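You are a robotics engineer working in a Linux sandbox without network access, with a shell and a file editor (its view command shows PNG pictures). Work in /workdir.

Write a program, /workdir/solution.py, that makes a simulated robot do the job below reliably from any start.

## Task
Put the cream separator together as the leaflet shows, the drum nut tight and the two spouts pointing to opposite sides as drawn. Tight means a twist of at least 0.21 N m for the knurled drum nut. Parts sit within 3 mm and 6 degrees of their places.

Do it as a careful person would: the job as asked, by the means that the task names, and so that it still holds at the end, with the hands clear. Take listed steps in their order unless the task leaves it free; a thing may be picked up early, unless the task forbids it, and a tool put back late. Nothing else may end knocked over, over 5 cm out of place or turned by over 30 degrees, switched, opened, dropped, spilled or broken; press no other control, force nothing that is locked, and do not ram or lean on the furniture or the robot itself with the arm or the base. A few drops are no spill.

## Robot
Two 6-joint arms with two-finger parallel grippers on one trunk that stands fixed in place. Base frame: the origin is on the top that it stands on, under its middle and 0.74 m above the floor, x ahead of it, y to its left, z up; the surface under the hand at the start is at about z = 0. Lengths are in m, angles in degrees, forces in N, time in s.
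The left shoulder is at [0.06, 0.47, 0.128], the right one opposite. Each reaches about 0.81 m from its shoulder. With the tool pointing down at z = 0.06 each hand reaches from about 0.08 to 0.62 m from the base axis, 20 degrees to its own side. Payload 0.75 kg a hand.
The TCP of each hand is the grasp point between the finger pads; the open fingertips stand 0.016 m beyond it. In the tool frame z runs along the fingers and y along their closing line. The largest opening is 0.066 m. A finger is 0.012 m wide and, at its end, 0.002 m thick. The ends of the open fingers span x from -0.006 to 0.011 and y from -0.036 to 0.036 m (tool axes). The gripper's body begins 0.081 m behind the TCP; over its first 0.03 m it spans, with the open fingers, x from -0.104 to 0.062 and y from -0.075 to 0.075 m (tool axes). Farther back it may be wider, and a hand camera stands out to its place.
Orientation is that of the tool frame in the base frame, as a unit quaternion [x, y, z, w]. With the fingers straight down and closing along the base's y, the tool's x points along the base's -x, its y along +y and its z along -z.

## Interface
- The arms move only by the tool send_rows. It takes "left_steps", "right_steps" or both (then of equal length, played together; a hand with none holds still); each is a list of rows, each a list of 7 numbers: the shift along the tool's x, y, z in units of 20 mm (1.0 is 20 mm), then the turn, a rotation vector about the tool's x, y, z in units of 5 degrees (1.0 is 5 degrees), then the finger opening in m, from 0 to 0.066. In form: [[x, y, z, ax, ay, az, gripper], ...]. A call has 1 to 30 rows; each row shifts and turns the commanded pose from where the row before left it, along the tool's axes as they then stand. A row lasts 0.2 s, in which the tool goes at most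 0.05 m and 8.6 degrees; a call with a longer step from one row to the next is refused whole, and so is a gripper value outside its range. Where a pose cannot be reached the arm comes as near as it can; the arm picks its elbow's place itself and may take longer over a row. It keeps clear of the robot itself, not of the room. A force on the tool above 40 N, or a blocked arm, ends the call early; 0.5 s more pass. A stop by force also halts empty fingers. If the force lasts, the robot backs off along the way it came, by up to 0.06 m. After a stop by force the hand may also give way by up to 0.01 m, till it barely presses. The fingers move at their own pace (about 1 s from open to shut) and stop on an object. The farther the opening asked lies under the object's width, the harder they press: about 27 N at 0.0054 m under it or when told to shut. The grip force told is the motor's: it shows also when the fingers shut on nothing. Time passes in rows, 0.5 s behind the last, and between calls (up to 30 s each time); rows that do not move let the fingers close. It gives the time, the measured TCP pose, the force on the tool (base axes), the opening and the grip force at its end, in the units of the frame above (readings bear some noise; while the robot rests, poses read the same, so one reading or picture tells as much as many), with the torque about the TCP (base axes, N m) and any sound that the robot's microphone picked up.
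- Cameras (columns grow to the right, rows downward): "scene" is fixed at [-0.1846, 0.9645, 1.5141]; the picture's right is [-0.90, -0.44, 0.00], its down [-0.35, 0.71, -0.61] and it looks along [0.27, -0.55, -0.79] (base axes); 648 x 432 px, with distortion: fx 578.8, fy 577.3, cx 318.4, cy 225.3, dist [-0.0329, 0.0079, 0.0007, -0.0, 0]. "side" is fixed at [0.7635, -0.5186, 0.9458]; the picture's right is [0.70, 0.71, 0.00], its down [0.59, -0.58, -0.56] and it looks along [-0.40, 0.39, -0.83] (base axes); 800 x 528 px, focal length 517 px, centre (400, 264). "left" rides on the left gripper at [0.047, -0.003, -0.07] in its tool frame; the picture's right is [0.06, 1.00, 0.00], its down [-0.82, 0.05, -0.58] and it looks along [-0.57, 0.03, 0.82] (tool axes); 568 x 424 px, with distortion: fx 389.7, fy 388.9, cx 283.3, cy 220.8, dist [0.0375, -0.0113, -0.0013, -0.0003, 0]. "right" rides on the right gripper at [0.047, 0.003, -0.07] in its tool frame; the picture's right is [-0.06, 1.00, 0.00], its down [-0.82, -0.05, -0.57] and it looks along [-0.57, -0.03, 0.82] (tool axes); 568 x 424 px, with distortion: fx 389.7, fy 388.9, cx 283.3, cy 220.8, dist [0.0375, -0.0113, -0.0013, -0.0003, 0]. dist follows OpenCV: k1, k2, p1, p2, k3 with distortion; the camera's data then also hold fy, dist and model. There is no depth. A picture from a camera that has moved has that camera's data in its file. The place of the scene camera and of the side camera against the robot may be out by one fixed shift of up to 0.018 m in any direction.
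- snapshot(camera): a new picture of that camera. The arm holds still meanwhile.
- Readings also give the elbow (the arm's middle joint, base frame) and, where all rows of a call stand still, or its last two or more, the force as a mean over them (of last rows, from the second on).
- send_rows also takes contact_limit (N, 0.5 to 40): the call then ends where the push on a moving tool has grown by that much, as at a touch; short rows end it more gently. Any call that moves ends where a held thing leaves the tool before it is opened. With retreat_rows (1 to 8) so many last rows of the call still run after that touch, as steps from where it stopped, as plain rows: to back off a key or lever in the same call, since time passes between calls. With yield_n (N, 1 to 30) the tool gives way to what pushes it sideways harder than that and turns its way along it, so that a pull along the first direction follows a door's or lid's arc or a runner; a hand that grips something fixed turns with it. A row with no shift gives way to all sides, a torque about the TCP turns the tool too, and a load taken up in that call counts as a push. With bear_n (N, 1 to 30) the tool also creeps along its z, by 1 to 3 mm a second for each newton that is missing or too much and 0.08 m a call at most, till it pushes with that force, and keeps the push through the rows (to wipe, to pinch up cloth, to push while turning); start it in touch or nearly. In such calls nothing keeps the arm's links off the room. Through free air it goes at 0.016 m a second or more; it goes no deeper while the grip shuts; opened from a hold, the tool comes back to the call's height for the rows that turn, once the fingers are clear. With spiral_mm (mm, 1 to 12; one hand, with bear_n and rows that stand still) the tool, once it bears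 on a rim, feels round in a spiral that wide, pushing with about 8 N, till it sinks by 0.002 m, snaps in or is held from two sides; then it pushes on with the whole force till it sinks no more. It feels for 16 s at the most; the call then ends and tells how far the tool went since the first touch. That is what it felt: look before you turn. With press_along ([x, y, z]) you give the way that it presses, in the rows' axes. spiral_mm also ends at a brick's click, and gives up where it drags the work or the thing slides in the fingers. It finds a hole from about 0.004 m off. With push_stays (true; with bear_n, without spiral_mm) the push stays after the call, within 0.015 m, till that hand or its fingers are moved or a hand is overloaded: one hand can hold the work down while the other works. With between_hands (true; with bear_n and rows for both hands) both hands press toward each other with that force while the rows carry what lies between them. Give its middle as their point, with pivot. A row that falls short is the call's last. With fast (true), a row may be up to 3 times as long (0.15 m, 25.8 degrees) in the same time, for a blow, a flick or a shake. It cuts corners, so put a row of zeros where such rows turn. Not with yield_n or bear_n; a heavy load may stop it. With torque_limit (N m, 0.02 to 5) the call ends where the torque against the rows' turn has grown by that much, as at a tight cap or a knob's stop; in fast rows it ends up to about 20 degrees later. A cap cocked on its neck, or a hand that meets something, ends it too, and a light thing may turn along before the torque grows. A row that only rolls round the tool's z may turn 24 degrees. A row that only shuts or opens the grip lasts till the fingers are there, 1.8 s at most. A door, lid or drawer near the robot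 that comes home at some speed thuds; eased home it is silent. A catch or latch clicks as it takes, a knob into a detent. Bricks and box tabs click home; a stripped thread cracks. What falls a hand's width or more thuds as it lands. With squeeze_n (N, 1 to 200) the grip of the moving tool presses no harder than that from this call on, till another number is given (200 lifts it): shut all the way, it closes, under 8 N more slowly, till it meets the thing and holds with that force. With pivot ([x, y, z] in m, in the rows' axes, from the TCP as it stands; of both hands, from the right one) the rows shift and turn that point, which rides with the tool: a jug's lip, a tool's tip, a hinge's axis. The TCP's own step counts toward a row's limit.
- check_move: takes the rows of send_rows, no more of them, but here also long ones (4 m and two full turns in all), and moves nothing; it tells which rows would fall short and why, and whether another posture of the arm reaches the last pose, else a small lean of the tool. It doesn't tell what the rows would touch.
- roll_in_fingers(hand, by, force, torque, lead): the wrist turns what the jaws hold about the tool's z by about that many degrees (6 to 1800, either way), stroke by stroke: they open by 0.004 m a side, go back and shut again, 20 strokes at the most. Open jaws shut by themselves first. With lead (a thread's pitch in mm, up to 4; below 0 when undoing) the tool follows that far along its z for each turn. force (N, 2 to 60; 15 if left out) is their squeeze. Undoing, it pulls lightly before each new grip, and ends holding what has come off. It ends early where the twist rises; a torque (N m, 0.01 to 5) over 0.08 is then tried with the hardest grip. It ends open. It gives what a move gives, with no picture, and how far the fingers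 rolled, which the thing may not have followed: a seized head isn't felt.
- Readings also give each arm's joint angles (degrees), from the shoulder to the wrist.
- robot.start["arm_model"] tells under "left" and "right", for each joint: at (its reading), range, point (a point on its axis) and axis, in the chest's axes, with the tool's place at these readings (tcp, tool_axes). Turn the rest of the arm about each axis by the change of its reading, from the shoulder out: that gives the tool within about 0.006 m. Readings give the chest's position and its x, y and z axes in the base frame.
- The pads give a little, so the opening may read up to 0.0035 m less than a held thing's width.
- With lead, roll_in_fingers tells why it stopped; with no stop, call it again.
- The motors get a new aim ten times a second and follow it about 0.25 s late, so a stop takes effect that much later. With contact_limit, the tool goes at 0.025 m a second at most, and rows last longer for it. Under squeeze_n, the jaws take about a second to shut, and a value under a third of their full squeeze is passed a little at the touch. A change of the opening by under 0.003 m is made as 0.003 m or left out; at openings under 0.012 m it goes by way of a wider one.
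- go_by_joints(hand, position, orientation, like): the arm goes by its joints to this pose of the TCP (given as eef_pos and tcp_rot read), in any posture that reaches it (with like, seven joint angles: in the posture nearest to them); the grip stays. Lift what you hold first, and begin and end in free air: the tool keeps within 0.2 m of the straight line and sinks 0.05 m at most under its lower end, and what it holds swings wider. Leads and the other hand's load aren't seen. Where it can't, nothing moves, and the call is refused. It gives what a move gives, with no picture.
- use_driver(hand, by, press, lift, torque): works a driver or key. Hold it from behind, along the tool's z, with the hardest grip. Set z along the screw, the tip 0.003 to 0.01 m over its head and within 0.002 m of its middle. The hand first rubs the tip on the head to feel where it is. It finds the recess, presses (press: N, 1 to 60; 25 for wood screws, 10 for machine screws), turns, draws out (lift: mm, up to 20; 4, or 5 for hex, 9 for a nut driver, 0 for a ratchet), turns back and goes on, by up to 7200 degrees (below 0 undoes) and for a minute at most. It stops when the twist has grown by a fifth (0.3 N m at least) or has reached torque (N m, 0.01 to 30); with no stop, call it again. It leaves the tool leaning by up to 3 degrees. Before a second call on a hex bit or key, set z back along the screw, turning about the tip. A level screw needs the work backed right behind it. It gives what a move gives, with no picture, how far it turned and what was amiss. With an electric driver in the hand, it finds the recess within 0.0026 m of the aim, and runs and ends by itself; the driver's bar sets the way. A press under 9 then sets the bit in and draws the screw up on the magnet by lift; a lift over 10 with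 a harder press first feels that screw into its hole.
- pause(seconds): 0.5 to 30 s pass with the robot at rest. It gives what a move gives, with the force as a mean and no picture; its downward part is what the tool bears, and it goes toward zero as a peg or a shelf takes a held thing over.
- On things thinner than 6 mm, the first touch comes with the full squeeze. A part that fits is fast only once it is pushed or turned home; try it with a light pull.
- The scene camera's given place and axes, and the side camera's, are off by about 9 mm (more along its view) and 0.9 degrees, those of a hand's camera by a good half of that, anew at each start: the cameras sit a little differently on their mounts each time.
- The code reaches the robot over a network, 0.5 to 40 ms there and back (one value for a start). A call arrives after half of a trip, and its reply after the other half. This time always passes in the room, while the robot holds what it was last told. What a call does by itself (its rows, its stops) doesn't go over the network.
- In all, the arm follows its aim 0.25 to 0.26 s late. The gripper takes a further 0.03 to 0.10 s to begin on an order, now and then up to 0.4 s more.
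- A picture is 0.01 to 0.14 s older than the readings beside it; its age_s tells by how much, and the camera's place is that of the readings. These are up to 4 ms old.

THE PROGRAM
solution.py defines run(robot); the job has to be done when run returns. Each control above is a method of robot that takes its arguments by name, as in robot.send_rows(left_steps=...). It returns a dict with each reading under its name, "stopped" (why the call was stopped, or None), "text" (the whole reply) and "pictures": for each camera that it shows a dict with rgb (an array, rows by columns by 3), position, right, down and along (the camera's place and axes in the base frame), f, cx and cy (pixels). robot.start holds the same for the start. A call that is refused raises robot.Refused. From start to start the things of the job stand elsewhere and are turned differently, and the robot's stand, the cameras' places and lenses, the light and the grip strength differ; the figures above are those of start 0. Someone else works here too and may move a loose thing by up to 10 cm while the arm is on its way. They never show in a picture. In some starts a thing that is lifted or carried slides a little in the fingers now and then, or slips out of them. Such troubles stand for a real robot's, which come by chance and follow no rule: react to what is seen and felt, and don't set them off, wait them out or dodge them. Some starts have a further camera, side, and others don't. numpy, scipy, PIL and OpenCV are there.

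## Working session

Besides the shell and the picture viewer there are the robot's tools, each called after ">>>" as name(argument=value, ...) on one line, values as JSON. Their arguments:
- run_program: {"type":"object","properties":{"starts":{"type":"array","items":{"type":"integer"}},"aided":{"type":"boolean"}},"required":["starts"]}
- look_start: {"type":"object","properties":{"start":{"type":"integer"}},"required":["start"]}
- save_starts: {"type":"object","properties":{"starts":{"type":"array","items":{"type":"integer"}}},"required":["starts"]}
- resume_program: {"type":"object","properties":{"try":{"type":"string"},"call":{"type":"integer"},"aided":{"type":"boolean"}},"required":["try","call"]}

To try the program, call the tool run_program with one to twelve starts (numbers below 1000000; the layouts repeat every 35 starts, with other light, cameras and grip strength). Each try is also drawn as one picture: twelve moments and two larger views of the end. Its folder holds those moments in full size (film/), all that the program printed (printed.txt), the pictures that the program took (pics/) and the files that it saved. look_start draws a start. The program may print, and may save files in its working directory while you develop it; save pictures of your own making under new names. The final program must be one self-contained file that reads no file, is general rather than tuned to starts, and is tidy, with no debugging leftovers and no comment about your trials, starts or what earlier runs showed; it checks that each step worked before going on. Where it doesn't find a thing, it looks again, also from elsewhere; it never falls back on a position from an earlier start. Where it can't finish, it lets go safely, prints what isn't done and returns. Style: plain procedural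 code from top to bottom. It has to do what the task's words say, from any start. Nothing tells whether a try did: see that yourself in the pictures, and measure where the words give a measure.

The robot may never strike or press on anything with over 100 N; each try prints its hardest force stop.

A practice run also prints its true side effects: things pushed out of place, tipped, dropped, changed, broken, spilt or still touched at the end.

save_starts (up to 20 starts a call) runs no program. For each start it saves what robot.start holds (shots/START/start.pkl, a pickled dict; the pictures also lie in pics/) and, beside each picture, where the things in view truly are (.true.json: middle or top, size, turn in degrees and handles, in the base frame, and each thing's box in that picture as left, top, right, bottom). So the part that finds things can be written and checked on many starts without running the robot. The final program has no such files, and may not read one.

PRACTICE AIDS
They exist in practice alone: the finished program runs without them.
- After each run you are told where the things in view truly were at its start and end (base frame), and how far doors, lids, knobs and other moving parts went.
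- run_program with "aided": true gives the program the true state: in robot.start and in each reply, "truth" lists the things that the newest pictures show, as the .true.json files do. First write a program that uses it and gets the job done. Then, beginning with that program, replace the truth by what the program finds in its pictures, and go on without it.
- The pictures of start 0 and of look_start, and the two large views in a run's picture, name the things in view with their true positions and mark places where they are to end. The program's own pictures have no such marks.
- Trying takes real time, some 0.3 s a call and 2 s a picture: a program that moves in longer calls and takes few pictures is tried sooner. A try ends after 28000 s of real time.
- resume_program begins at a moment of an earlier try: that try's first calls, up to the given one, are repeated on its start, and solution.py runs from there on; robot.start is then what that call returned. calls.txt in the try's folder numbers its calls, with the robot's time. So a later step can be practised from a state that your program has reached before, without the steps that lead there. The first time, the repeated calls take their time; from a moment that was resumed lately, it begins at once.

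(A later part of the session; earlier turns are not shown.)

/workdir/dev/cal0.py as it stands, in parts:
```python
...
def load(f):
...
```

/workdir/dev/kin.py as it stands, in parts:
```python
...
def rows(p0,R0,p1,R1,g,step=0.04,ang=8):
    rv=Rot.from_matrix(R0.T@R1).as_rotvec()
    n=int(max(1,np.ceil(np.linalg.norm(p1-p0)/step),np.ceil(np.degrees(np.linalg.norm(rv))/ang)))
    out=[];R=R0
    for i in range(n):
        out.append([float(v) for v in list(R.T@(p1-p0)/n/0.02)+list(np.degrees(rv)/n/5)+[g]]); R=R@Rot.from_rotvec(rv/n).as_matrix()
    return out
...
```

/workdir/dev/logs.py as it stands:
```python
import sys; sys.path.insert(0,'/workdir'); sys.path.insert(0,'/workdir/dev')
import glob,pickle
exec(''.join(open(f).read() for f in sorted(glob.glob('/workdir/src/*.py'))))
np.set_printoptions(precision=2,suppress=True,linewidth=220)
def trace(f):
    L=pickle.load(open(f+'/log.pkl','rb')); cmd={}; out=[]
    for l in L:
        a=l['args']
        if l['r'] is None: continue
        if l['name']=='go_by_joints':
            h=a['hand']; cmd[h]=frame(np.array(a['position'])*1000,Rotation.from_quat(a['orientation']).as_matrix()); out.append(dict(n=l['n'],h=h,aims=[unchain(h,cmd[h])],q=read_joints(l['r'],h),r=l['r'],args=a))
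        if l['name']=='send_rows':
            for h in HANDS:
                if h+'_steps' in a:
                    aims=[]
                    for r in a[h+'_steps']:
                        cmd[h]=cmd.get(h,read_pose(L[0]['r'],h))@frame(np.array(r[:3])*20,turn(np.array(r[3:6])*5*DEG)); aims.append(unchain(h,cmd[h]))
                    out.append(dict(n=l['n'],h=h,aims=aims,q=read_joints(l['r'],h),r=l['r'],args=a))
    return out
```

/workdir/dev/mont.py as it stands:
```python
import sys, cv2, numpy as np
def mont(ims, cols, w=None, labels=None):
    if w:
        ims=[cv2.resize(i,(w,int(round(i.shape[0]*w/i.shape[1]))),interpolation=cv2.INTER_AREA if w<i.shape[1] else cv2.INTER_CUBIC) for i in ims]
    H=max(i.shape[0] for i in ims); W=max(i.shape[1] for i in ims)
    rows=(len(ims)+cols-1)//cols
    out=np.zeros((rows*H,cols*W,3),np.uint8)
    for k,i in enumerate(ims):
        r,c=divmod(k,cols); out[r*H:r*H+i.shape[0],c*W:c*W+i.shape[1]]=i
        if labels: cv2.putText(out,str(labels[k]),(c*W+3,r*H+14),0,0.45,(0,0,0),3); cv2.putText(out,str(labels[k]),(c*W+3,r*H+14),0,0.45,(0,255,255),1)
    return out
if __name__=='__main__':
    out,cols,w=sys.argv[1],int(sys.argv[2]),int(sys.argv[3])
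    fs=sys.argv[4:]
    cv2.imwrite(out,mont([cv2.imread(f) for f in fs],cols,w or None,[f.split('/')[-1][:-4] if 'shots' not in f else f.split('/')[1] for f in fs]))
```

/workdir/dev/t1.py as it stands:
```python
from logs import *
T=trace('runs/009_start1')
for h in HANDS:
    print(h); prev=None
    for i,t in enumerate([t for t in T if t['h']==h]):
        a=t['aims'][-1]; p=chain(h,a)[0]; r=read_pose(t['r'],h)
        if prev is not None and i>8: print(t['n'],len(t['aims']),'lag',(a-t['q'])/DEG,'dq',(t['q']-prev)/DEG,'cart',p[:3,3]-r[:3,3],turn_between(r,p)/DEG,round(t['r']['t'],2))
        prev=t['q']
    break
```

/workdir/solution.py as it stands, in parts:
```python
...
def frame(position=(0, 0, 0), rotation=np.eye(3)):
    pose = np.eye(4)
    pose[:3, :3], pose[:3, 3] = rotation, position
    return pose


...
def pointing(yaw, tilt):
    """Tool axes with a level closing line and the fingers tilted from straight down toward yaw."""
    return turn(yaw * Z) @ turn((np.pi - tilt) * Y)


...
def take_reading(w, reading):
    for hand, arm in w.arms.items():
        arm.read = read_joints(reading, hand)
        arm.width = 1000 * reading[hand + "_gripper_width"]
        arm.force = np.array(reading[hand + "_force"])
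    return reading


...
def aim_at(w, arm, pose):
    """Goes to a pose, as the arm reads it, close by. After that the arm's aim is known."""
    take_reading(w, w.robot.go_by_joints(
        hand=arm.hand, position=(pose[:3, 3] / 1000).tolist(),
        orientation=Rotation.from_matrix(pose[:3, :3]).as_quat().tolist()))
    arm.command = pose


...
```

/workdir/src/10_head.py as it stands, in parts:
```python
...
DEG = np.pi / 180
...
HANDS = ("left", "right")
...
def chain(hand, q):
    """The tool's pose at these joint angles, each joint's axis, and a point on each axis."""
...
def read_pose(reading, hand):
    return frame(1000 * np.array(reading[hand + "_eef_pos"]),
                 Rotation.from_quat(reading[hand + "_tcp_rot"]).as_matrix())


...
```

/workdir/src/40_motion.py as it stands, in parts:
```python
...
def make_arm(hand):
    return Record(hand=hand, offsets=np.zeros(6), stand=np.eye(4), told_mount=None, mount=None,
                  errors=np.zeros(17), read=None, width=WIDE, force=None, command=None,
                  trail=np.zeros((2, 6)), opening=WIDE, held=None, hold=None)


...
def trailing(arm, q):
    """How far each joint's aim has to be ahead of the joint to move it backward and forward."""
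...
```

```bash
cd /workdir && echo $PYTHONPATH; python dev/t1.py
```

```text
left
11 1 lag [-0.11  0.07 -0.35  0.23 -0.12 -0.16] dq [0.   0.03 0.01 0.02 0.03 0.  ] cart [ 1.54 -1.02  1.65] [-0.07 -0.41  0.04] 10.9
12 1 lag [-0.11  0.06 -0.36  0.23 -0.11 -0.16] dq [ 0.    0.01  0.02 -0.   -0.01 -0.  ] cart [ 1.54 -1.02  1.85] [-0.07 -0.41  0.04] 11.7
16 1 lag [-0.09 -0.02 -0.43  0.23 -0.12 -0.14] dq [ 0.02  0.11  0.1   0.03 -0.02  0.  ] cart [ 1.66 -1.03  2.71] [-0.17 -0.48  0.04] 16.9
17 1 lag [-0.08  0.01 -0.43  0.27 -0.09 -0.18] dq [ 0.02 -0.    0.03 -0.01 -0.06  0.07] cart [ 1.78 -0.84  2.47] [-0.13 -0.48  0.04] 17.7
18 1 lag [-0.06  0.04 -0.39  0.29 -0.11 -0.15] dq [ 0.01  0.01 -0.01  0.   -0.01  0.  ] cart [ 1.9  -0.65  2.14] [-0.08 -0.48  0.04] 18.4
19 1 lag [-0.01  0.01 -0.36 -0.06 -0.15 -0.12] dq [-0.02  0.06  0.    0.38  0.   -0.  ] cart [ 1.33 -1.36  2.1 ] [-0.32 -0.25  0.04] 19.1
20 1 lag [ 0.02  0.03 -0.35 -0.03 -0.17 -0.09] dq [ 0.    0.02  0.02 -0.   -0.01 -0.  ] cart [ 1.55 -1.17  1.96] [-0.28 -0.25  0.04] 19.9
21 1 lag [ 0.05  0.02 -0.29  0.   -0.1  -0.06] dq [ 0.    0.03 -0.02  0.   -0.09  0.  ] cart [ 1.37 -0.68  1.62] [-0.23 -0.25  0.04] 20.6
22 1 lag [ 0.06 -0.02 -0.22  0.02 -0.11 -0.03] dq [ 0.02  0.08 -0.04  0.01 -0.02  0.01] cart [ 1.19 -0.39  1.49] [-0.18 -0.25  0.04] 21.3
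23 1 lag [ 0.09 -0.01 -0.21  0.05 -0.13 -0.  ] dq [ 0.    0.02  0.02 -0.   -0.01 -0.  ] cart [ 1.41 -0.2   1.35] [-0.14 -0.24  0.04] 22.0
24 1 lag [ 0.11  0.04 -0.24  0.08 -0.    0.03] dq [ 0.   -0.01  0.06  0.   -0.16  0.  ] cart [1.33 0.19 1.11] [-0.09 -0.24  0.04] 22.8
25 1 lag [ 0.14  0.04 -0.21  0.11 -0.02  0.05] dq [ 0.01  0.02  0.01  0.   -0.02  0.  ] cart [1.44 0.38 0.98] [-0.05 -0.24  0.04] 23.5
26 1 lag [ 0.16 -0.12 -0.25  0.14 -0.03  0.06] dq [ 0.01  0.19  0.07 -0.   -0.01  0.03] cart [1.56 0.58 2.24] [-0.04 -0.35  0.11] 24.2
27 1 lag [ 0.01 -0.17 -0.19  0.18 -0.09 -0.07] dq [ 0.18  0.08 -0.03 -0.01  0.02  0.16] cart [0.98 0.07 2.2 ] [-0.13 -0.42 -0.01] 24.9
28 1 lag [-0.03 -0.15 -0.16  0.23 -0.11 -0.13] dq [ 0.06  0.01  0.   -0.02 -0.01  0.09] cart [1.   0.06 1.96] [-0.09 -0.42 -0.01] 25.7
29 1 lag [-0.04 -0.13 -0.14  0.24 -0.13 -0.11] dq [ 0.04  0.01  0.01  0.02 -0.    0.01] cart [ 1.02 -0.04  1.73] [-0.04 -0.42 -0.01] 26.4
30 1 lag [-0.06 -0.14 -0.14  0.28 -0.18 -0.16] dq [ 0.05  0.04  0.02 -0.01  0.02  0.08] cart [ 1.13 -0.05  1.79] [-0.14 -0.49 -0.02] 27.2
31 1 lag [-0.02 -0.08 -0.1  -0.07 -0.14 -0.17] dq [-0.01 -0.03 -0.    0.38 -0.07  0.03] cart [ 0.35 -0.65  1.15] [-0.25 -0.19  0.11] 27.9
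32 1 lag [ 0.03 -0.09 -0.35 -0.1   0.07 -0.16] dq [-0.02  0.04  0.28  0.06 -0.23  0.03] cart [ 0.57 -0.66  2.52] [-0.35 -0.26  0.21] 28.7
33 1 lag [ 0.06 -0.07 -0.36 -0.05  0.16 -0.13] dq [ 0.01  0.01  0.04 -0.02 -0.13 -0.  ] cart [ 0.58 -0.26  2.38] [-0.16 -0.18  0.21] 29.4
34 1 lag [ 0.09 -0.06 -0.34 -0.02  0.14 -0.1 ] dq [ 0.    0.02  0.02 -0.   -0.01 -0.  ] cart [ 0.8  -0.07  2.24] [-0.12 -0.18  0.21] 30.1
35 1 lag [ 0.12 -0.03 -0.39  0.01  0.1  -0.07] dq [-0.    0.    0.08 -0.    0.01 -0.  ] cart [ 1.31 -0.07  2.41] [-0.07 -0.18  0.21] 30.9
36 1 lag [ 0.14  0.04 -0.13  0.01 -0.09 -0.05] dq [ 0.28  0.23  0.04  0.3  -0.11  0.28] cart [1.24 0.2  0.54] [-0.08 -0.11  0.16] 31.6
37 1 lag [ 0.15  0.05 -0.05 -0.   -0.    0.1 ] dq [ 0.29  0.29  0.22  0.32 -0.39  0.15] cart [ 0.82  0.51 -0.02] [0.06 0.04 0.11] 32.3
38 1 lag [ 0.15 -0.18  0.11 -0.09 -0.26  0.24] dq [ 0.3   0.53  0.13  0.38 -0.05  0.16] cart [0.57 0.36 0.61] [-0.12 -0.08 -0.1 ] 33.0
39 1 lag [-0.02 -0.03 -0.02  0.23  0.01  0.06] dq [ 0.47  0.15  0.44 -0.01 -0.57  0.48] cart [0.47 0.54 0.36] [ 0.2  -0.1  -0.14] 33.8
40 1 lag [ 0.06 -0.16 -0.17  0.13 -0.01  0.25] dq [ 0.22  0.43  0.45  0.4  -0.28  0.11] cart [0.93 0.35 2.01] [-0.03 -0.31 -0.22] 34.5
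41 1 lag [ 0.15  0.07 -0.08  0.1  -0.16 -0.13] dq [ 0.21  0.08  0.21  0.32 -0.15  0.67] cart [1.55 0.5  0.16] [-0.04 -0.1   0.18] 35.2
42 1 lag [ 0.17 -0.03 -0.07  0.12 -0.   -0.03] dq [ 0.28  0.4   0.28  0.28 -0.45  0.2 ] cart [1.12 1.07 0.61] [ 0.06 -0.04  0.12] 35.9
43 1 lag [ 0.18  0.19 -0.33  0.01  0.18  0.14] dq [ 0.3   0.08  0.56  0.41 -0.48  0.13] cart [1.46 0.38 0.57] [0.05 0.06 0.04] 36.7
44 1 lag [ 0.18 -0.21 -0.12 -0.08  0.08  0.24] dq [ 0.3   0.69  0.09  0.4  -0.2   0.2 ] cart [0.45 0.71 1.84] [-0.18 -0.12 -0.07] 37.4
45 1 lag [ 0.15 -0.06 -0.1  -0.05  0.07  0.26] dq [ 0.33  0.15  0.28  0.27 -0.29  0.28] cart [0.5  0.58 0.91] [ 0.05  0.03 -0.14] 38.1
46 1 lag [ 0.24 -0.32 -0.17 -0.17 -0.11  0.24] dq [ 0.21  0.56  0.37  0.42 -0.12  0.32] cart [1.1  0.27 2.89] [-0.37 -0.33 -0.01] 39.0
47 1 lag [ 0.15 -0.16 -0.07 -0.11 -0.11  0.03] dq [ 0.38  0.14  0.2   0.23 -0.31  0.51] cart [0.76 0.19 1.37] [-0.26 -0.14  0.12] 39.8
48 10 lag [-0.21 -1.15 -0.78 -0.17  0.09 -0.13] dq [-0.63 -0.   -0.29 -0.94  0.8  -0.83] cart [ 0.26 -2.44 11.35] [-1.19 -1.32 -0.11] 42.3
49 10 lag [-0.15 -2.07 -0.72 -0.08  0.04 -0.26] dq [-1.07 -0.08 -1.06 -1.08  1.06 -0.88] cart [-0.73 -0.94 16.79] [-1.69 -2.12  0.1 ] 44.8
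50 10 lag [-0.2  -1.77 -0.85 -0.11  0.18 -0.12] dq [-0.95 -1.3  -0.87 -0.97  0.85 -1.13] cart [-1.08 -1.19 15.58] [-1.61 -1.85 -0.14] 47.4
51 10 lag [-0.23 -2.07 -0.65 -0.18  0.03 -0.55] dq [-0.97 -0.7  -1.2  -0.93  1.16 -0.58] cart [-2.29 -0.75 16.4 ] [-1.83 -1.9   0.27] 49.9
52 10 lag [-0.1  -2.05 -0.62 -0.27 -0.2  -0.05] dq [-1.13 -1.02 -1.03 -0.91  1.23 -1.49] cart [-1.84 -0.42 16.15] [-2.04 -2.04 -0.08] 52.4
53 10 lag [-0.02 -1.83 -0.74 -0.38  0.02 -0.06] dq [-1.08 -1.22 -0.88 -0.89  0.78 -0.99] cart [-2.12 -0.05 15.41] [-1.9  -1.62  0.01] 54.9
54 10 lag [-0.13 -1.86 -0.42 -0.29 -0.26 -0.14] dq [-0.89 -0.97 -1.32 -1.09  1.27 -0.93] cart [-2.81  0.17 13.87] [-1.89 -1.6  -0.08] 57.7
55 10 lag [-0.21 -1.93 -0.54 -0.28 -0.1  -0.17] dq [-0.91 -0.93 -0.88 -1.01  0.84 -0.97] cart [-3.7   0.37 14.83] [-1.91 -1.63 -0.07] 60.2
56 1 lag [-0.04 -1.95 -0.54 -0.44 -0.1   0.  ] dq [-0.47 -0.28 -0.31 -0.14  0.3  -0.47] cart [-3.51  0.93 14.9 ] [-2.01 -1.6  -0.21] 61.1
57 1 lag [-0.1  -1.84 -0.68 -0.58  0.08 -0.07] dq [-0.24 -0.41 -0.16 -0.16  0.12 -0.23] cart [-4.15  0.33 14.96] [-2.04 -1.32 -0.12] 61.9
58 1 lag [-0.26 -1.86 -0.69 -0.14 -0.01 -0.46] dq [-0.14 -0.28 -0.29 -0.73  0.39  0.09] cart [-3.73  0.68 15.13] [-1.9  -1.57  0.14] 62.6
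59 1 lag [-0.07 -1.8  -0.72 -0.29 -0.   -0.25] dq [-0.49 -0.36 -0.27 -0.16  0.29 -0.51] cart [-3.24  1.08 14.89] [-1.89 -1.55  0.1 ] 63.3
60 1 lag [ 0.04 -1.75 -0.67 -0.51 -0.09 -0.14] dq [-0.41 -0.35 -0.35 -0.08  0.39 -0.41] cart [-3.18  0.92 14.45] [-2.07 -1.35  0.03] 64.1
61 1 lag [-0.14 -1.66 -0.82 -0.21  0.02 -0.26] dq [-0.12 -0.39 -0.15 -0.6   0.18 -0.18] cart [-3.15  0.91 14.6 ] [-1.87 -1.5   0.05] 64.8
62 1 lag [ 0.08 -1.5  -0.92 -0.45 -0.01  0.06] dq [-0.52 -0.45 -0.2  -0.06  0.34 -0.63] cart [-2.26  0.75 14.35] [-1.96 -1.45 -0.12] 65.5
63 1 lag [-0.1  -1.39 -1.04 -0.27  0.04 -0.04] dq [-0.12 -0.42 -0.19 -0.48  0.25 -0.19] cart [-2.39  0.34 14.29] [-1.84 -1.45 -0.17] 66.3
64 1 lag [-0.11 -1.52 -0.94 -0.47 -0.01 -0.15] dq [-0.29 -0.17 -0.39 -0.09  0.34 -0.19] cart [-3.35  0.18 14.53] [-2.04 -1.32 -0.11] 67.0
65 1 lag [-0.11 -1.61 -0.84 -0.28  0.11 -0.18] dq [-0.3  -0.2  -0.4  -0.49  0.19 -0.27] cart [-3.64  1.37 14.36] [-1.81 -1.33 -0.01] 67.8
66 4 lag [-0.04 -1.15 -0.34  0.1  -0.28 -0.05] dq [ 0.32 -0.07 -0.1   0.01 -0.02  0.27] cart [-1.16  1.4   8.92] [-1.13 -1.22 -0.01] 69.1
67 4 lag [ 0.03 -0.71 -0.03 -0.01 -0.34 -0.14] dq [ 0.33 -0.03  0.08  0.52 -0.33  0.5 ] cart [-0.53  0.71  4.56] [-0.83 -0.72  0.14] 70.4
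68 4 lag [-0.05 -0.29  0.13  0.11 -0.51 -0.25] dq [ 0.48 -0.02  0.25  0.28 -0.23  0.51] cart [ 0.55 -0.39  1.4 ] [-0.33 -0.4   0.21] 71.7
69 4 lag [ 0.01  0.05  0.04  0.12 -0.27 -0.32] dq [ 0.34  0.06  0.49  0.39 -0.64  0.47] cart [ 1.17 -0.3  -0.27] [-0.05 -0.01  0.25] 73.1
70 4 lag [ 0.09  0.12  0.08  0.12 -0.18  0.14] dq [ 0.33  0.33  0.36  0.4  -0.49 -0.06] cart [ 1.24  0.17 -1.05] [ 0.12 -0.08 -0.04] 74.4
71 4 lag [-0.1  -0.17  0.34  0.23 -0.58 -0.06] dq [ 0.59  0.69  0.14  0.29 -0.    0.6 ] cart [ 0.65 -0.27 -0.54] [-0.06 -0.37 -0.01] 75.7
72 4 lag [-0.01 -0.17  0.35  0.04 -0.6  -0.03] dq [ 0.31  0.39  0.39  0.6  -0.37  0.38] cart [ 0.6  -0.43 -0.63] [-0.25 -0.3  -0.02] 77.0
73 4 lag [-0.   -0.01  0.14  0.09 -0.48 -0.04] dq [ 0.39  0.25  0.62  0.35 -0.52  0.41] cart [ 1.19 -0.71 -0.32] [-0.06 -0.2   0.01] 78.4
74 4 lag [ 0.09 -0.05  0.24  0.2  -0.44  0.04] dq [ 0.31  0.44  0.3   0.29 -0.44  0.31] cart [ 1.42  0.39 -0.82] [-0.06 -0.28  0.04] 79.7
75 4 lag [ 0.18 -0.03  0.28  0.01 -0.48  0.04] dq [ 0.31  0.38  0.36  0.59 -0.36  0.4 ] cart [ 1.39  0.27 -1.13] [-0.11 -0.11  0.12] 81.0
76 1 lag [ 0.04 -1.52  0.23  0.03 -0.53 -0.13] dq [ 0.13 -0.01  0.05 -0.02  0.05  0.17] cart [-1.69  2.01  8.12] [-1.14 -1.34  0.12] 81.8
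77 1 lag [-0.04 -0.04  0.05  0.03 -0.28 -0.13] dq [ 0.09  0.02  0.18  0.01 -0.25 -0.  ] cart [ 0.49 -0.63  0.17] [-0.1  -0.11  0.01] 82.5
78 1 lag [-0.1  -1.52 -0.03  0.04 -0.19 -0.15] dq [ 0.06 -0.02  0.08 -0.01 -0.09  0.02] cart [-2.59  1.71  9.42] [-1.09 -1.24  0.01] 83.4
79 1 lag [-0.15 -0.03 -0.06  0.03 -0.19 -0.23] dq [ 0.05  0.01  0.02  0.01 -0.    0.08] cart [ 0.09 -1.13  0.67] [-0.1  -0.11  0.01] 84.1
80 1 lag [-0.17 -1.52 -0.05  0.02 -0.19 -0.24] dq [ 0.02 -0.01 -0.01  0.01  0.    0.01] cart [-2.89  1.31  9.52] [-1.09 -1.24  0.01] 84.9
81 1 lag [-0.15 -0.05 -0.13  0.03 -0.07 -0.23] dq [-0.02  0.03  0.09 -0.01 -0.12 -0.01] cart [-0.11 -0.93  1.17] [-0.1  -0.11  0.01] 85.7
82 2 lag [-0.2  -1.61 -0.15 -0.03 -0.08 -0.26] dq [ 0.06 -1.44  0.01  0.06  0.01  0.03] cart [-3.65  1.41 10.45] [-1.27 -1.29  0.02] 86.6
83 2 lag [-0.12  0.14 -0.17 -0.07 -0.11 -0.22] dq [-0.09  1.25  0.02  0.04  0.03 -0.04] cart [ 0.39 -1.53  0.27] [-0.17  0.03 -0.01] 87.5
84 2 lag [-0.18 -1.74 -0.18 -0.1  -0.12 -0.25] dq [ 0.06 -1.12  0.01  0.03  0.    0.03] cart [-3.75  1.41 11.45] [-1.41 -1.37  0.01] 88.5
85 2 lag [-0.07 -0.02 -0.19 -0.09 -0.15 -0.17] dq [-0.11  1.27  0.02 -0.02  0.04 -0.07] cart [ 0.39 -1.33  1.37] [-0.25 -0.18  0.11] 89.4
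86 2 lag [-0.06 -2.03 -0.13 -0.19 -0.28 -0.14] dq [-0.01 -0.98 -0.06  0.11  0.13 -0.03] cart [-3.75  1.91 13.05] [-1.73 -1.62  0.01] 90.4
87 2 lag [-0.06 -0.22 -0.17 -0.2  -0.21 -0.17] dq [-0.01  1.18  0.04  0.01 -0.07  0.03] cart [-0.11 -1.33  2.47] [-0.5  -0.22  0.1 ] 91.4
```

```bash
cd /workdir && cat > dev/t2.py <<'E'
from logs import *
from scipy.ndimage import uniform_filter1d
import matplotlib
E
python -c "import matplotlib" 2>&1; cat dev/plot.py; cat > dev/t2.py <<'E'
from logs import *
from scipy.ndimage import uniform_filter1d
sets=[]
for f in sorted(glob.glob('runs/008_start[123]*'))+['runs/009_start1']:
    T=trace(f)
    for h in HANDS:
        arm=make_arm(h); S=[]; cum=np.zeros(6); cumw=np.zeros(6); prev=None
        for t in [t for t in T if t['h']==h]:
            c=chain(h,t['aims'][-1])[0]
            if h+'_steps' in t['args']:
                R=np.array(t['args'][h+'_steps'])[:,:6]*[20,20,20,5,5,5]; cum=cum+R.sum(0)
                for r,a in zip(R,t['aims']): M=chain(h,a)[0][:3,:3]; cumw=cumw+np.r_[M@r[:3],M@r[3:]]
                q1=t['q']; dq=q1-prev; lo,hi=trailing(arm,q1); qc=t['aims'][-1]
                e=q1+np.where(dq>0,hi,lo)-qc; _,ax,pt=chain(h,qc); J=np.vstack([np.cross(ax,c[:3,3]-pt).T,ax.T/DEG])
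                e=np.where(abs(dq)>.1*DEG,e,0); ce=J@e; ct=np.r_[ce[:3]@c[:3,:3],ce[3:]@c[:3,:3]]
                if (abs(dq)>.1*DEG).sum()>=4: S.append(np.r_[cum,cumw,ct,ce,qc/DEG,e/DEG,c[:3,3],Rotation.from_matrix(c[:3,:3]).as_rotvec()/DEG])
            prev=t['q']
        sets.append(np.array(S)); print(f,h,len(S),sets[-1][:,12:18].std(0))
for name,xi,yi in(('tool',0,12),('world',6,18),('joint',24,30),('abs',36,18)):
    for k in range(6):
        fr=np.arange(.15,4,.0003) if k<3 and name!='joint' else np.arange(.5,12,.0005)
        P=0
        for S in sets:
            y=S[:,yi+k]-S[:,yi+k].mean(); y=y/y.std(); P=P+np.abs(np.exp(2j*np.pi*S[:,xi+k][None]*fr[:,None])@y)**2/len(y)
        P/=len(sets); i=P.argmax(); print(name,k,'q',round(1/fr[i],4),'power',round(P[i],2),'median',round(np.median(P),2))
E
python dev/t2.py
```

```text
Traceback (most recent call last):
  File "<string>", line 1, in <module>
    import matplotlib
ModuleNotFoundError: No module named 'matplotlib'
import numpy as np, cv2
def scatter(series,title='',w=420,h=300,xl=None,yl=None):
    im=np.full((h,w,3),255,np.uint8); X=np.concatenate([s[0] for s in series]); Y=np.concatenate([s[1] for s in series])
    xl=xl or (X.min(),X.max()); yl=yl or (Y.min(),Y.max())
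    f=lambda x,y:(int(35+(x-xl[0])/(xl[1]-xl[0]+1e-9)*(w-45)),int(h-20-(y-yl[0])/(yl[1]-yl[0]+1e-9)*(h-40)))
    def ticks(l):
        s=10**np.floor(np.log10((l[1]-l[0])/3+1e-12)); s*=[k for k in(1,2,5,10) if (l[1]-l[0])/(s*k)<9][0]; return np.arange(np.ceil(l[0]/s)*s,l[1],s)
    for t in ticks(xl): cv2.line(im,f(t,yl[0]),f(t,yl[1]),(220,220,220)); cv2.putText(im,f'{round(t,4):g}',(f(t,0)[0]-8,h-5),0,.35,(0,0,0))
    for t in ticks(yl): cv2.line(im,f(xl[0],t),f(xl[1],t),(220,220,220)); cv2.putText(im,f'{round(t,4):g}',(2,f(0,t)[1]+3),0,.35,(0,0,0))
    cols=[(0,0,220),(0,150,0),(220,0,0),(0,140,220),(160,0,160),(120,120,0),(0,0,0)]
    for k,s in enumerate(series):
        for x,y in zip(s[0],s[1]): cv2.circle(im,f(x,y),1 if len(X)>200 else 2,cols[k%7],-1)
    cv2.putText(im,title,(40,13),0,.45,(0,0,0)); return im
runs/008_start13 left 23 [1.51 1.08 1.4  0.17 0.32 0.18]
runs/008_start13 right 30 [1.08 0.92 1.51 0.2  0.21 0.24]
runs/008_start16 left 24 [1.45 0.95 1.73 0.19 0.35 0.2 ]
runs/008_start16 right 23 [1.44 0.82 2.03 0.17 0.32 0.21]
runs/008_start18 left 26 [1.15 0.75 1.74 0.18 0.28 0.2 ]
runs/008_start18 right 29 [0.92 0.77 0.93 0.17 0.29 0.24]
runs/008_start25 left 23 [1.42 0.78 1.37 0.11 0.32 0.18]
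runs/008_start25 right 28 [1.47 0.81 1.61 0.18 0.24 0.18]
runs/008_start30 left 30 [1.12 0.92 1.51 0.14 0.3  0.18]
runs/008_start30 right 24 [1.16 0.8  1.45 0.17 0.22 0.16]
runs/009_start1 left 41 [0.64 0.58 0.92 0.12 0.19 0.15]
runs/009_start1 right 41 [0.8  0.84 1.33 0.12 0.2  0.14]
tool 0 q 0.2605 power 2.49 median 1.0
tool 1 q 5.5648 power 2.59 median 1.05
tool 2 q 0.897 power 2.25 median 0.98
tool 3 q 0.1017 power 2.02 median 1.0
tool 4 q 0.1531 power 2.02 median 0.99
tool 5 q 0.8389 power 2.68 median 0.96
world 0 q 0.3429 power 2.1 median 0.99
world 1 q 1.0735 power 2.29 median 0.98
world 2 q 0.276 power 2.29 median 0.99
world 3 q 0.096 power 2.0 median 0.98
world 4 q 1.9881 power 2.56 median 0.98
world 5 q 0.6791 power 2.56 median 0.97
joint 0 q 0.2647 power 2.16 median 1.0
joint 1 q 0.1444 power 2.2 median 1.0
joint 2 q 0.1439 power 2.43 median 0.95
joint 3 q 0.8428 power 2.52 median 1.01
joint 4 q 0.301 power 2.77 median 0.91
joint 5 q 0.8114 power 3.01 median 1.01
abs 0 q 0.7344 power 2.12 median 0.97
abs 1 q 1.4136 power 2.07 median 0.95
abs 2 q 1.1141 power 2.32 median 0.98
abs 3 q 0.1358 power 2.26 median 0.96
abs 4 q 0.1516 power 2.55 median 0.96
abs 5 q 0.62 power 2.1 median 0.94
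```

```bash
cd /workdir && cat > dev/exp5.py <<'E'

def run(robot):
    w = Record(robot=robot, arms={h: make_arm(h) for h in HANDS}); take_reading(w, robot.start)
    L, R = w.arms['left'], w.arms['right']
    aim_at(w, L, frame([300, 300, 250], pointing(-35 * DEG, 0))); aim_at(w, R, frame([400, -300, 250], pointing(27 * DEG, 0)))
    def go(l, r, n=1):
        f = lambda v: [(np.array(v) / [20, 20, 20, 5, 5, 5]).tolist() + [.066]] * n
        robot.send_rows(left_steps=f(l), right_steps=f(r))
    e = np.eye(6)
    for k, big, a, b in ((5, 1.5, .04, .07), (1, 4, .15, .25), (3, 1.5, .04, .07)):
        go(e[k] * big, e[k] * big, 3)
        for i in range(26): go(e[k] * a, e[k] * b)
    aim_at(w, L, frame([230, 260, 60], pointing(-50 * DEG, 0)))
    def s(rows, **kw):
        r = robot.send_rows(left_steps=[[0, 0, d / 20, 0, 0, 0, .03] for d in rows], **kw)
        print(rows[:1], len(rows), kw, r['t'], r['left_eef_pos'], r['left_force'], r['stopped'], r['text'].split('\nt:')[0][:300])
    s([4] * 5); s([3] * 25, contact_limit=4); s([0, 0]); s([0.5]); s([-5] * 8); s([4] * 4)
    s([4] * 4); s([0] * 12, bear_n=4); s([0, 0]); s([-5] * 8); s([4] * 4); s([4] * 10); s([0, 0]); s([-5] * 8)
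E
cat src/*.py dev/exp5.py dev/harness.py > solution.py
```

```text
(no output)
```

>>> run_program(starts=[0])

```text
start 0: the program ran to its end; ended at 86 s after 98 calls; force stops 1, the hardest at 48 N; side effects: none; picture: runs/010_start0/film.png
truly, at the start (base frame, m): drum bottom middle [0.163, -0.176, 0.05], turned 3.0 degrees; drum seal middle [0.247, 0.019, 0.018], turned -97.0 degrees; milk distributor middle [0.261, -0.11, 0.027], turned -168.0 degrees; cone disc middle [0.377, 0.397, 0.028], turned -100.0 degrees; cone disc middle [0.363, 0.318, 0.028], turned -100.0 degrees; cone disc middle [0.35, 0.239, 0.028], turned -100.0 degrees; cone disc middle [0.456, 0.383, 0.028], turned -100.0 degrees; cone disc middle [0.442, 0.304, 0.028], turned -100.0 degrees; cone disc middle [0.428, 0.225, 0.028], turned -100.0 degrees; cone disc middle [0.535, 0.369, 0.028], turned -100.0 degrees; cone disc middle [0.521, 0.29, 0.028], turned -100.0 degrees; brass top disc middle [0.507, 0.212, 0.032], turned -100.0 degrees; drum hood middle [0.349, 0.114, 0.031], turned 168.0 degrees; skim milk spout middle [0.407, -0.233, 0.034], turned -95.0 degrees; cream spout middle [0.265, -0.467, 0.027], turned -88.0 degrees; float chamber middle [0.078, -0.301, 0.019], turned 57.0 degrees
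truly, at the end (base frame, m): drum bottom middle [0.163, -0.176, 0.05], turned 3.0 degrees; drum seal middle [0.247, 0.019, 0.018], turned -97.0 degrees; milk distributor middle [0.261, -0.11, 0.027], turned -168.0 degrees; cone disc middle [0.377, 0.397, 0.028], turned -100.0 degrees; cone disc middle [0.363, 0.318, 0.028], turned -100.0 degrees; cone disc middle [0.35, 0.239, 0.028], turned -100.0 degrees; cone disc middle [0.456, 0.383, 0.028], turned -100.0 degrees; cone disc middle [0.442, 0.304, 0.028], turned -100.0 degrees; cone disc middle [0.428, 0.225, 0.028], turned -100.0 degrees; cone disc middle [0.535, 0.369, 0.028], turned -100.0 degrees; cone disc middle [0.521, 0.29, 0.028], turned -100.0 degrees; brass top disc middle [0.507, 0.212, 0.032], turned -100.0 degrees; drum hood middle [0.349, 0.114, 0.031], turned 168.0 degrees; skim milk spout middle [0.407, -0.233, 0.034], turned -95.0 degrees; cream spout middle [0.265, -0.467, 0.027], turned -88.0 degrees; float chamber middle [0.078, -0.301, 0.019], turned 57.0 degrees
76]
left_moment: [-0.19, 0.13, 0.0]
left_gripper_width: 0.0299
left_grip_force: 0.1
left_joint angles: [50.9, -0.3, 0.0, 134.9, 0.2, 45.0, 0.7]
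lef
[0] 2 {} 77.0 [0.2321, 0.2575, 0.0185] [0.5, -0.9, 5.9] None t: 77.0
left_eef_pos: [0.2321, 0.2575, 0.0185]
left_tcp_rot: [0.423, 0.906, -0.003, 0.004]
left_force: [0.5, -0.9, 5.9]
left_mean force: [0.15, -0.24, 7.06]
left_moment: [-0.17, 0.06, 0.0]
left_gripper_width: 0.0299
left_grip_force: 0.1
left_joint angles: [50.9, -0.3, 0.0, 134.9, 0.2, 45.0, 0.7]
lef
[-5] 8 {} 79.1 [0.2285, 0.2624, 0.0486] [0.4, 0.5, -5.2] None t: 79.1
left_eef_pos: [0.2285, 0.2624, 0.0486]
left_tcp_rot: [0.422, 0.907, 0.004, -0.011]
left_force: [0.4, 0.5, -5.2]
left_moment: [-0.18, -0.12, -0.03]
left_gripper_width: 0.03
left_grip_force: 0.1
left_joint angles: [50.9, -4.6, 0.0, 132.4, 0.1, 53.7, 0.9]
left_elbow: [0.0819, 0.443, 0.432]
righ
[4] 4 {} 80.4 [0.2321, 0.2577, 0.0435] [0.8, -0.6, 3.5] None t: 80.4
left_eef_pos: [0.2321, 0.2577, 0.0435]
left_tcp_rot: [0.422, 0.907, -0.003, 0.004]
left_force: [0.8, -0.6, 3.5]
left_moment: [0.17, 0.14, -0.02]
left_gripper_width: 0.03
left_grip_force: 0.1
left_joint angles: [50.9, -4.1, 0.0, 132.9, 0.1, 50.7, 0.9]
left_elbow: [0.0839, 0.4409, 0.4318]
righ
[4] 10 {} 82.8 [0.2322, 0.2569, 0.0182] [0.7, -0.6, 6.7] stopped in row 10 (left hand): the force on the tool passed its limit at 48 N (the readings are from after the stop); the commanded pose is now the measured one t: 82.8
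left_eef_pos: [0.2322, 0.2569, 0.0182]
left_tcp_rot: [0.427, 0.904, -0.004, 0.005]
left_force: [0.7, -0.6, 6.7]
left_moment: [0.03, 0.13, -0.08]
left_gripper_width: 0.0298
left_grip_force: 0.0
left_joint angles: [50.9, -0.3, 0.0, 134.9, 0.3, 44.8, 0.0]
left_elbow: [0.0958, 0.4253, 0.428]
rig
[0] 2 {} 83.8 [0.2323, 0.2569, 0.0183] [-0.9, 0.7, 3.5] None t: 83.8
left_eef_pos: [0.2323, 0.2569, 0.0183]
left_tcp_rot: [0.427, 0.904, -0.005, 0.004]
left_force: [-0.9, 0.7, 3.5]
left_mean force: [-0.15, 0.22, 4.41]
left_moment: [-0.01, 0.05, -0.05]
left_gripper_width: 0.0299
left_grip_force: 0.1
left_joint angles: [50.8, -0.4, 0.0, 134.9, 0.4, 44.8, 0.0]
l
[-5] 8 {} 85.9 [0.2296, 0.2607, 0.051] [0.8, 1.5, -5.0] None t: 85.9
left_eef_pos: [0.2296, 0.2607, 0.051]
left_tcp_rot: [0.426, 0.905, -0.001, -0.003]
left_force: [0.8, 1.5, -5.0]
left_moment: [-0.14, -0.18, -0.05]
left_gripper_width: 0.03
left_grip_force: 0.0
left_joint angles: [50.7, -5.3, 0.0, 132.5, 0.4, 53.2, 0.0]
left_elbow: [0.0799, 0.4449, 0.432]
rig
calls 98 t 85.9 cpu 0
```

```bash
cd /workdir; cat > dev/t1.py <<'E'
from logs import *
T=trace('runs/010_start0')
for h in HANDS:
    S=[t for t in T if t['h']==h]
    for a,js in((2,[5]),(29,[0,5]),(56,[0,3,5])):
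        for j in js: print(h,a,'j',j+1,'dq',np.round(np.diff([t['q'][j] for t in S[a-1:a+26]])/DEG*100).astype(int))
for t in T:
    if t['n']>=84:
        r=t['r']; c=chain('left',t['aims'][-1])[0]; p=read_pose(r,'left')
        print(t['n'],r['t'],p[:3,3],c[:3,3],r['left_force'],r['stopped'],r['text'].split('t: ')[0][:200] if not r['stopped'] else '')
E
python dev/t1.py
```

```text
left 2 j 6 dq [ 0 20  0  0  0  0 59  0  0  0  0  0  1  0 -1  0 19  0  0  0  0  0  5  0  0  0]
left 29 j 1 dq [ 2  0  0 17  1  2  1  0  0  2  0  0  1  0  9  1  0  1  0 -2  1 19  2  1 16  3]
left 29 j 6 dq [ 1  0  0 19  0  1  0  0  0  1  0  0  0  0 10  0  0  0  0 -1  0 70 -1  0 20  5]
left 56 j 1 dq [21  2  0  1  0  1  1  0  1 -1  1  0 14  8  1  0  7  2  0  0  2  4  0  3  1 -1]
left 56 j 4 dq [-16  -3   0   0   0   0   0   0  -1   0   0   0 -41   0   1  -1  -2   1   1   0  -4  -2   0 -13   1  -1]
left 56 j 6 dq [13  1  0  0  0  0  0 -1 -4  0  0  0 11 10  0  0  9  1  0  0  1  2  0 -3  0  0]
right 2 j 6 dq [ 0  0 17  0 36  0 28  0  0  0  0 39  0  3  0  0 28  0  0  0  0  0 32  0  0  0]
right 29 j 1 dq [ 2 18  1  1  1  0  0 -1 18  0  1  0  1  0  1 16  0  1  1  0  0  0 -1 17  0  1]
right 29 j 6 dq [-3 19  0  0  0  0  0  0 19  0  0  0  1  0  0 19  0  1  0  0  0  0  0 23  0  0]
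right 56 j 1 dq [-1  1  0 29  2  2  0  0  0 11  2  1 -1  1 14 -2  5  2  2  3 -1  1 14  0  1 -1]
right 56 j 4 dq [ -1   0   0 -43  -1  -5   0   0   0 -32  -2  -1   0   0 -43  -1  -2   1   1  -2   0   0 -41   0   1   0]
right 56 j 6 dq [-1  0  0 22  1  1  0  0  0 -2  1  1  0  0 13 -1  8  1  1  1  0  0 -5  0  0  0]
84 62.9 [231.2 260.6  61.2] [230. 260.  60.] [1.5, -0.5, 4.4] None 
85 64.4 [230.4 259.9  40.3] [230. 260.  40.] [0.5, -0.8, 4.5] None 
86 66.9 [230.3 259.3  18.1] [230. 260. -35.] [-0.3, -1.0, 6.8] stopped in row 10 (left hand): the force on the tool changed by as much as was asked; the commanded pose now lies on the row's line, as far along as the tool got 
87 67.8 [230.3 259.3  18.1] [230. 260. -35.] [0.2, -0.5, 5.7] None 
88 68.5 [230.4 259.3  18.1] [230.  260.  -35.5] [0.2, -0.6, 6.2] None 
89 70.6 [228.3 262.3  50.7] [230.  260.    4.5] [-1.0, -0.1, -4.8] None 
90 71.9 [232.2 257.6  46. ] [230.  260.  -11.5] [1.0, -0.6, 4.7] None 
91 73.2 [232.2 257.4  30.2] [230.  260.  -27.5] [1.1, -0.3, 3.1] None 
92 76.1 [232.1 257.5  18.4] [230.  260.  -27.5] [0.0, -0.2, 7.8] None 
93 77.0 [232.1 257.5  18.5] [230.  260.  -27.5] [0.5, -0.9, 5.9] None 
94 79.1 [228.5 262.4  48.6] [230.  260.   12.5] [0.4, 0.5, -5.2] None 
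95 80.4 [232.1 257.7  43.5] [230.  260.   -3.5] [0.8, -0.6, 3.5] None 
96 82.8 [232.2 256.9  18.2] [230.  260.  -43.5] [0.7, -0.6, 6.7] stopped in row 10 (left hand): the force on the tool passed its limit at 48 N (the readings are from after the stop); the commanded pose is now the measured one 
97 83.8 [232.3 256.9  18.3] [230.  260.  -43.5] [-0.9, 0.7, 3.5] None 
98 85.9 [229.6 260.7  51. ] [230.  260.   -3.5] [0.8, 1.5, -5.0] None 
```

```bash
cd /workdir && python dev/mont.py dev/v/a.png 7 270 $(for k in $(seq 0 34); do echo shots/$k/pics/000_left.png; done) && python dev/mont.py dev/v/b.png 5 380 $(for k in 1 3 5 7 9 11 13 16 18 20 22 25 27 30 33; do echo shots/$k/pics/000_scene.png; done)
```

```text
(no output)
```

View /workdir/dev/v/a.png

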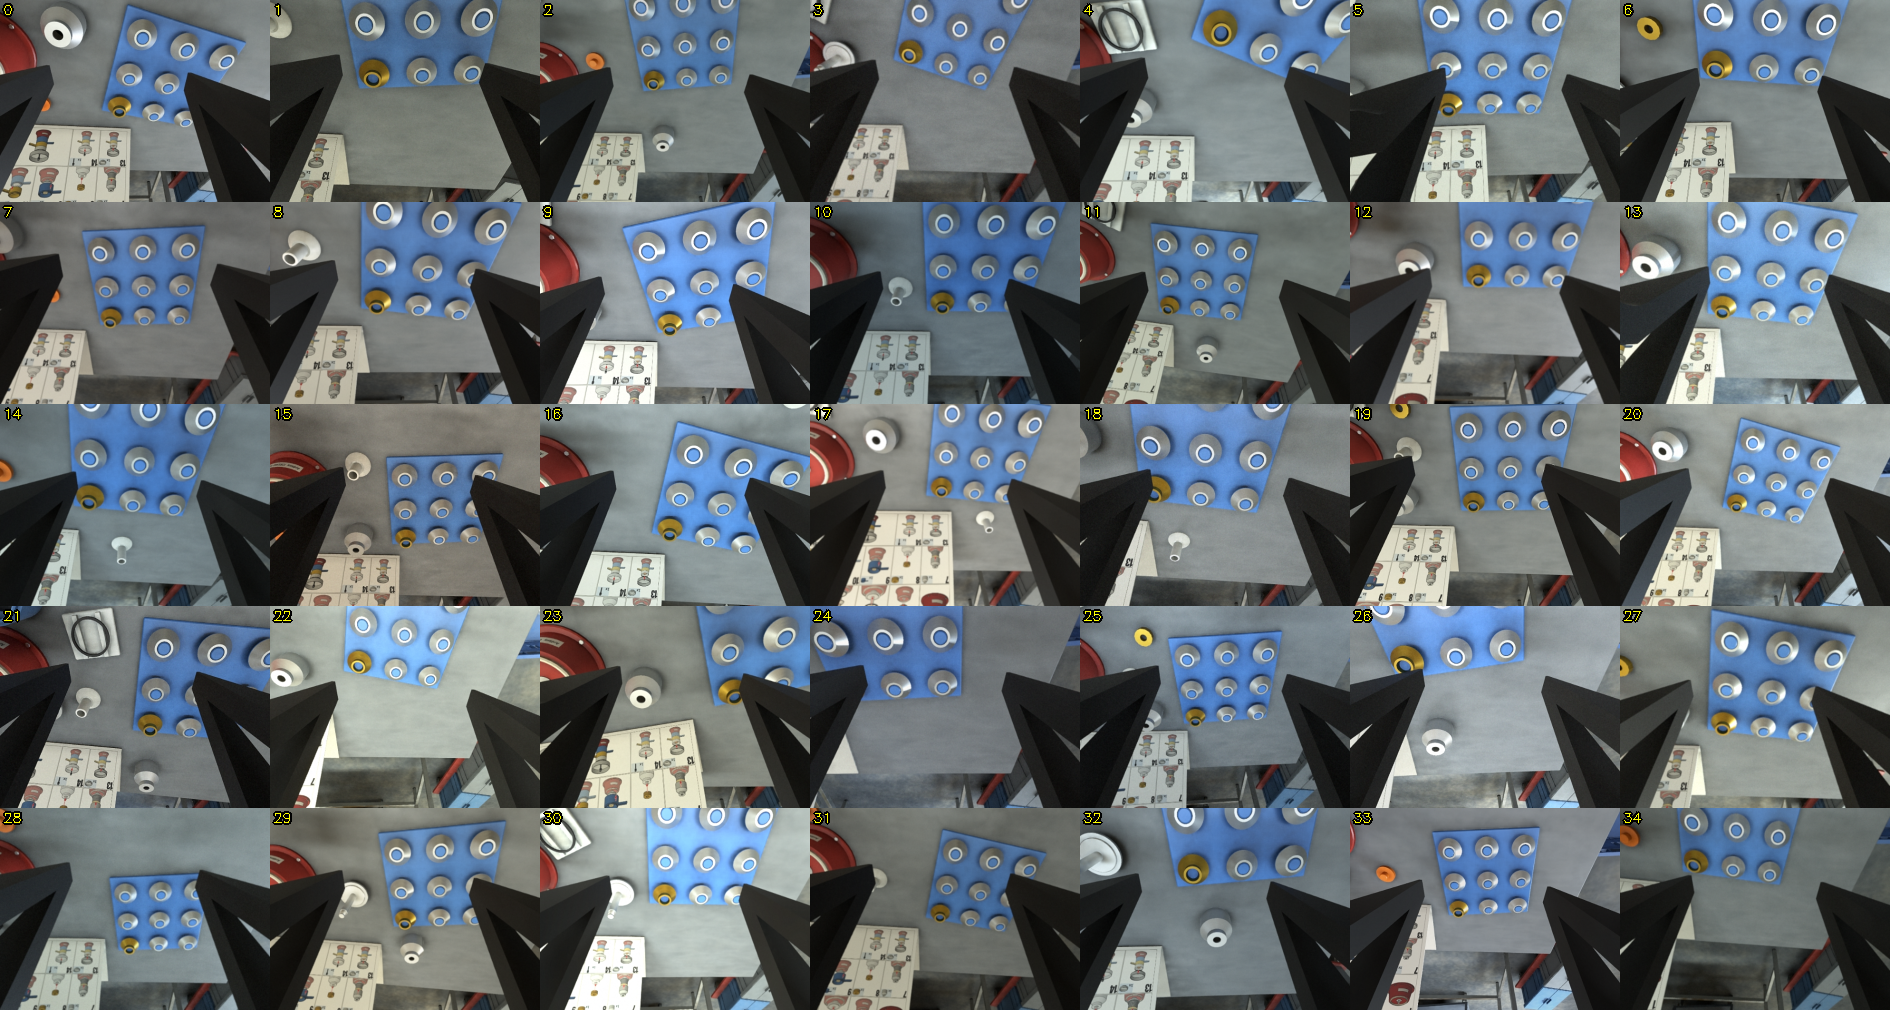

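View /workdir/dev/v/b.png

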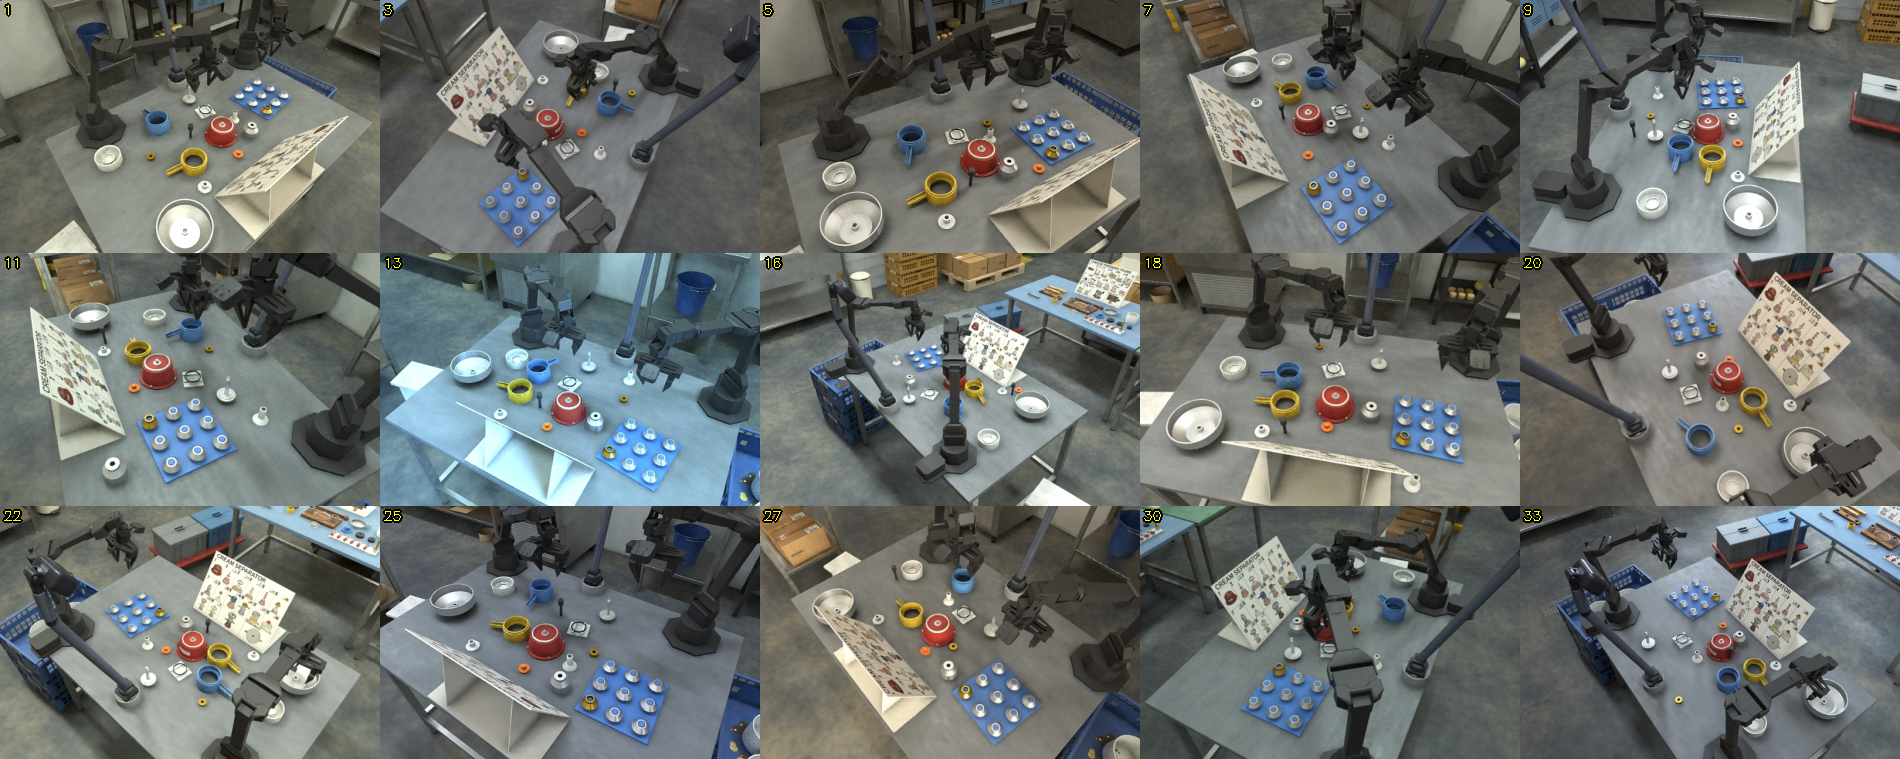

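```bash
cd /workdir && python dev/mont.py dev/v/a.png 6 316 $(ls runs/008_start18/pics/*_{left,right}.png | grep -v 000_) && python - <<'E'
import pickle,numpy as np
T=pickle.load(open('dev/truth.pkl','rb'))
S={'l':np.array([60,470]),'r':np.array([60,-470])}
for n in ['drum bottom','drum seal','milk distributor','drum hood','brass top disc','skim milk spout','cream spout','float chamber']:
    P=np.array([T[k][n]['centre'][:2] for k in T if n in T[k]])*1000; Y=np.array([T[k][n]['yaw'] for k in T if n in T[k]])
    d=np.minimum(*[np.linalg.norm(P-s,axis=1) for s in S.values()])
    print(n,len(P),P.min(0),P.max(0),'near shoulder',np.percentile(d,[0,25,50,75,100]).round(),'yaw',np.sort(Y).astype(int) if 'spout' in n or 'bottom' in n else '')
E
```

```text
drum bottom 35 [  90. -176.] [509. 344.] near shoulder [212. 349. 428. 481. 645.] yaw [-179 -164 -162 -151 -140 -135 -123 -118 -105 -101  -99  -97  -93  -84
  -82  -29  -19   -9   -6   -4    3   12   35   40   48   54   55   67
   98  131  132  146  148  169  178]
drum seal 35 [ 118. -142.] [363. 134.] near shoulder [381. 421. 450. 484. 530.] yaw 
milk distributor 35 [ 125. -169.] [652. 428.] near shoulder [205. 378. 463. 516. 649.] yaw 
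drum hood 35 [116. -82.] [666. 313.] near shoulder [277. 513. 557. 615. 659.] yaw 
brass top disc 35 [352. 152.] [604. 300.] near shoulder [375. 461. 516. 539. 603.] yaw 
skim milk spout 35 [  90. -344.] [407. -64.] near shoulder [196. 254. 283. 334. 458.] yaw [-177 -176 -152 -141 -124 -112  -95  -93  -92  -92  -90  -90  -90  -90
  -90  -89  -87  -86  -79  -53  -35  -33  -11   -9   -3   -3   -3    6
    8   95  104  108  108  149  165]
cream spout 35 [ 265. -467.] [ 534. -132.] near shoulder [205. 406. 435. 450. 497.] yaw [-113 -105 -103 -100  -97  -97  -96  -95  -95  -94  -94  -93  -93  -93
  -93  -93  -92  -91  -91  -90  -88  -88  -88  -86  -86  -85  -84  -83
  -76  -73   86   88   91   92  152]
float chamber 35 [  23. -588.] [ 421. -225.] near shoulder [165. 192. 226. 257. 362.] yaw 
```

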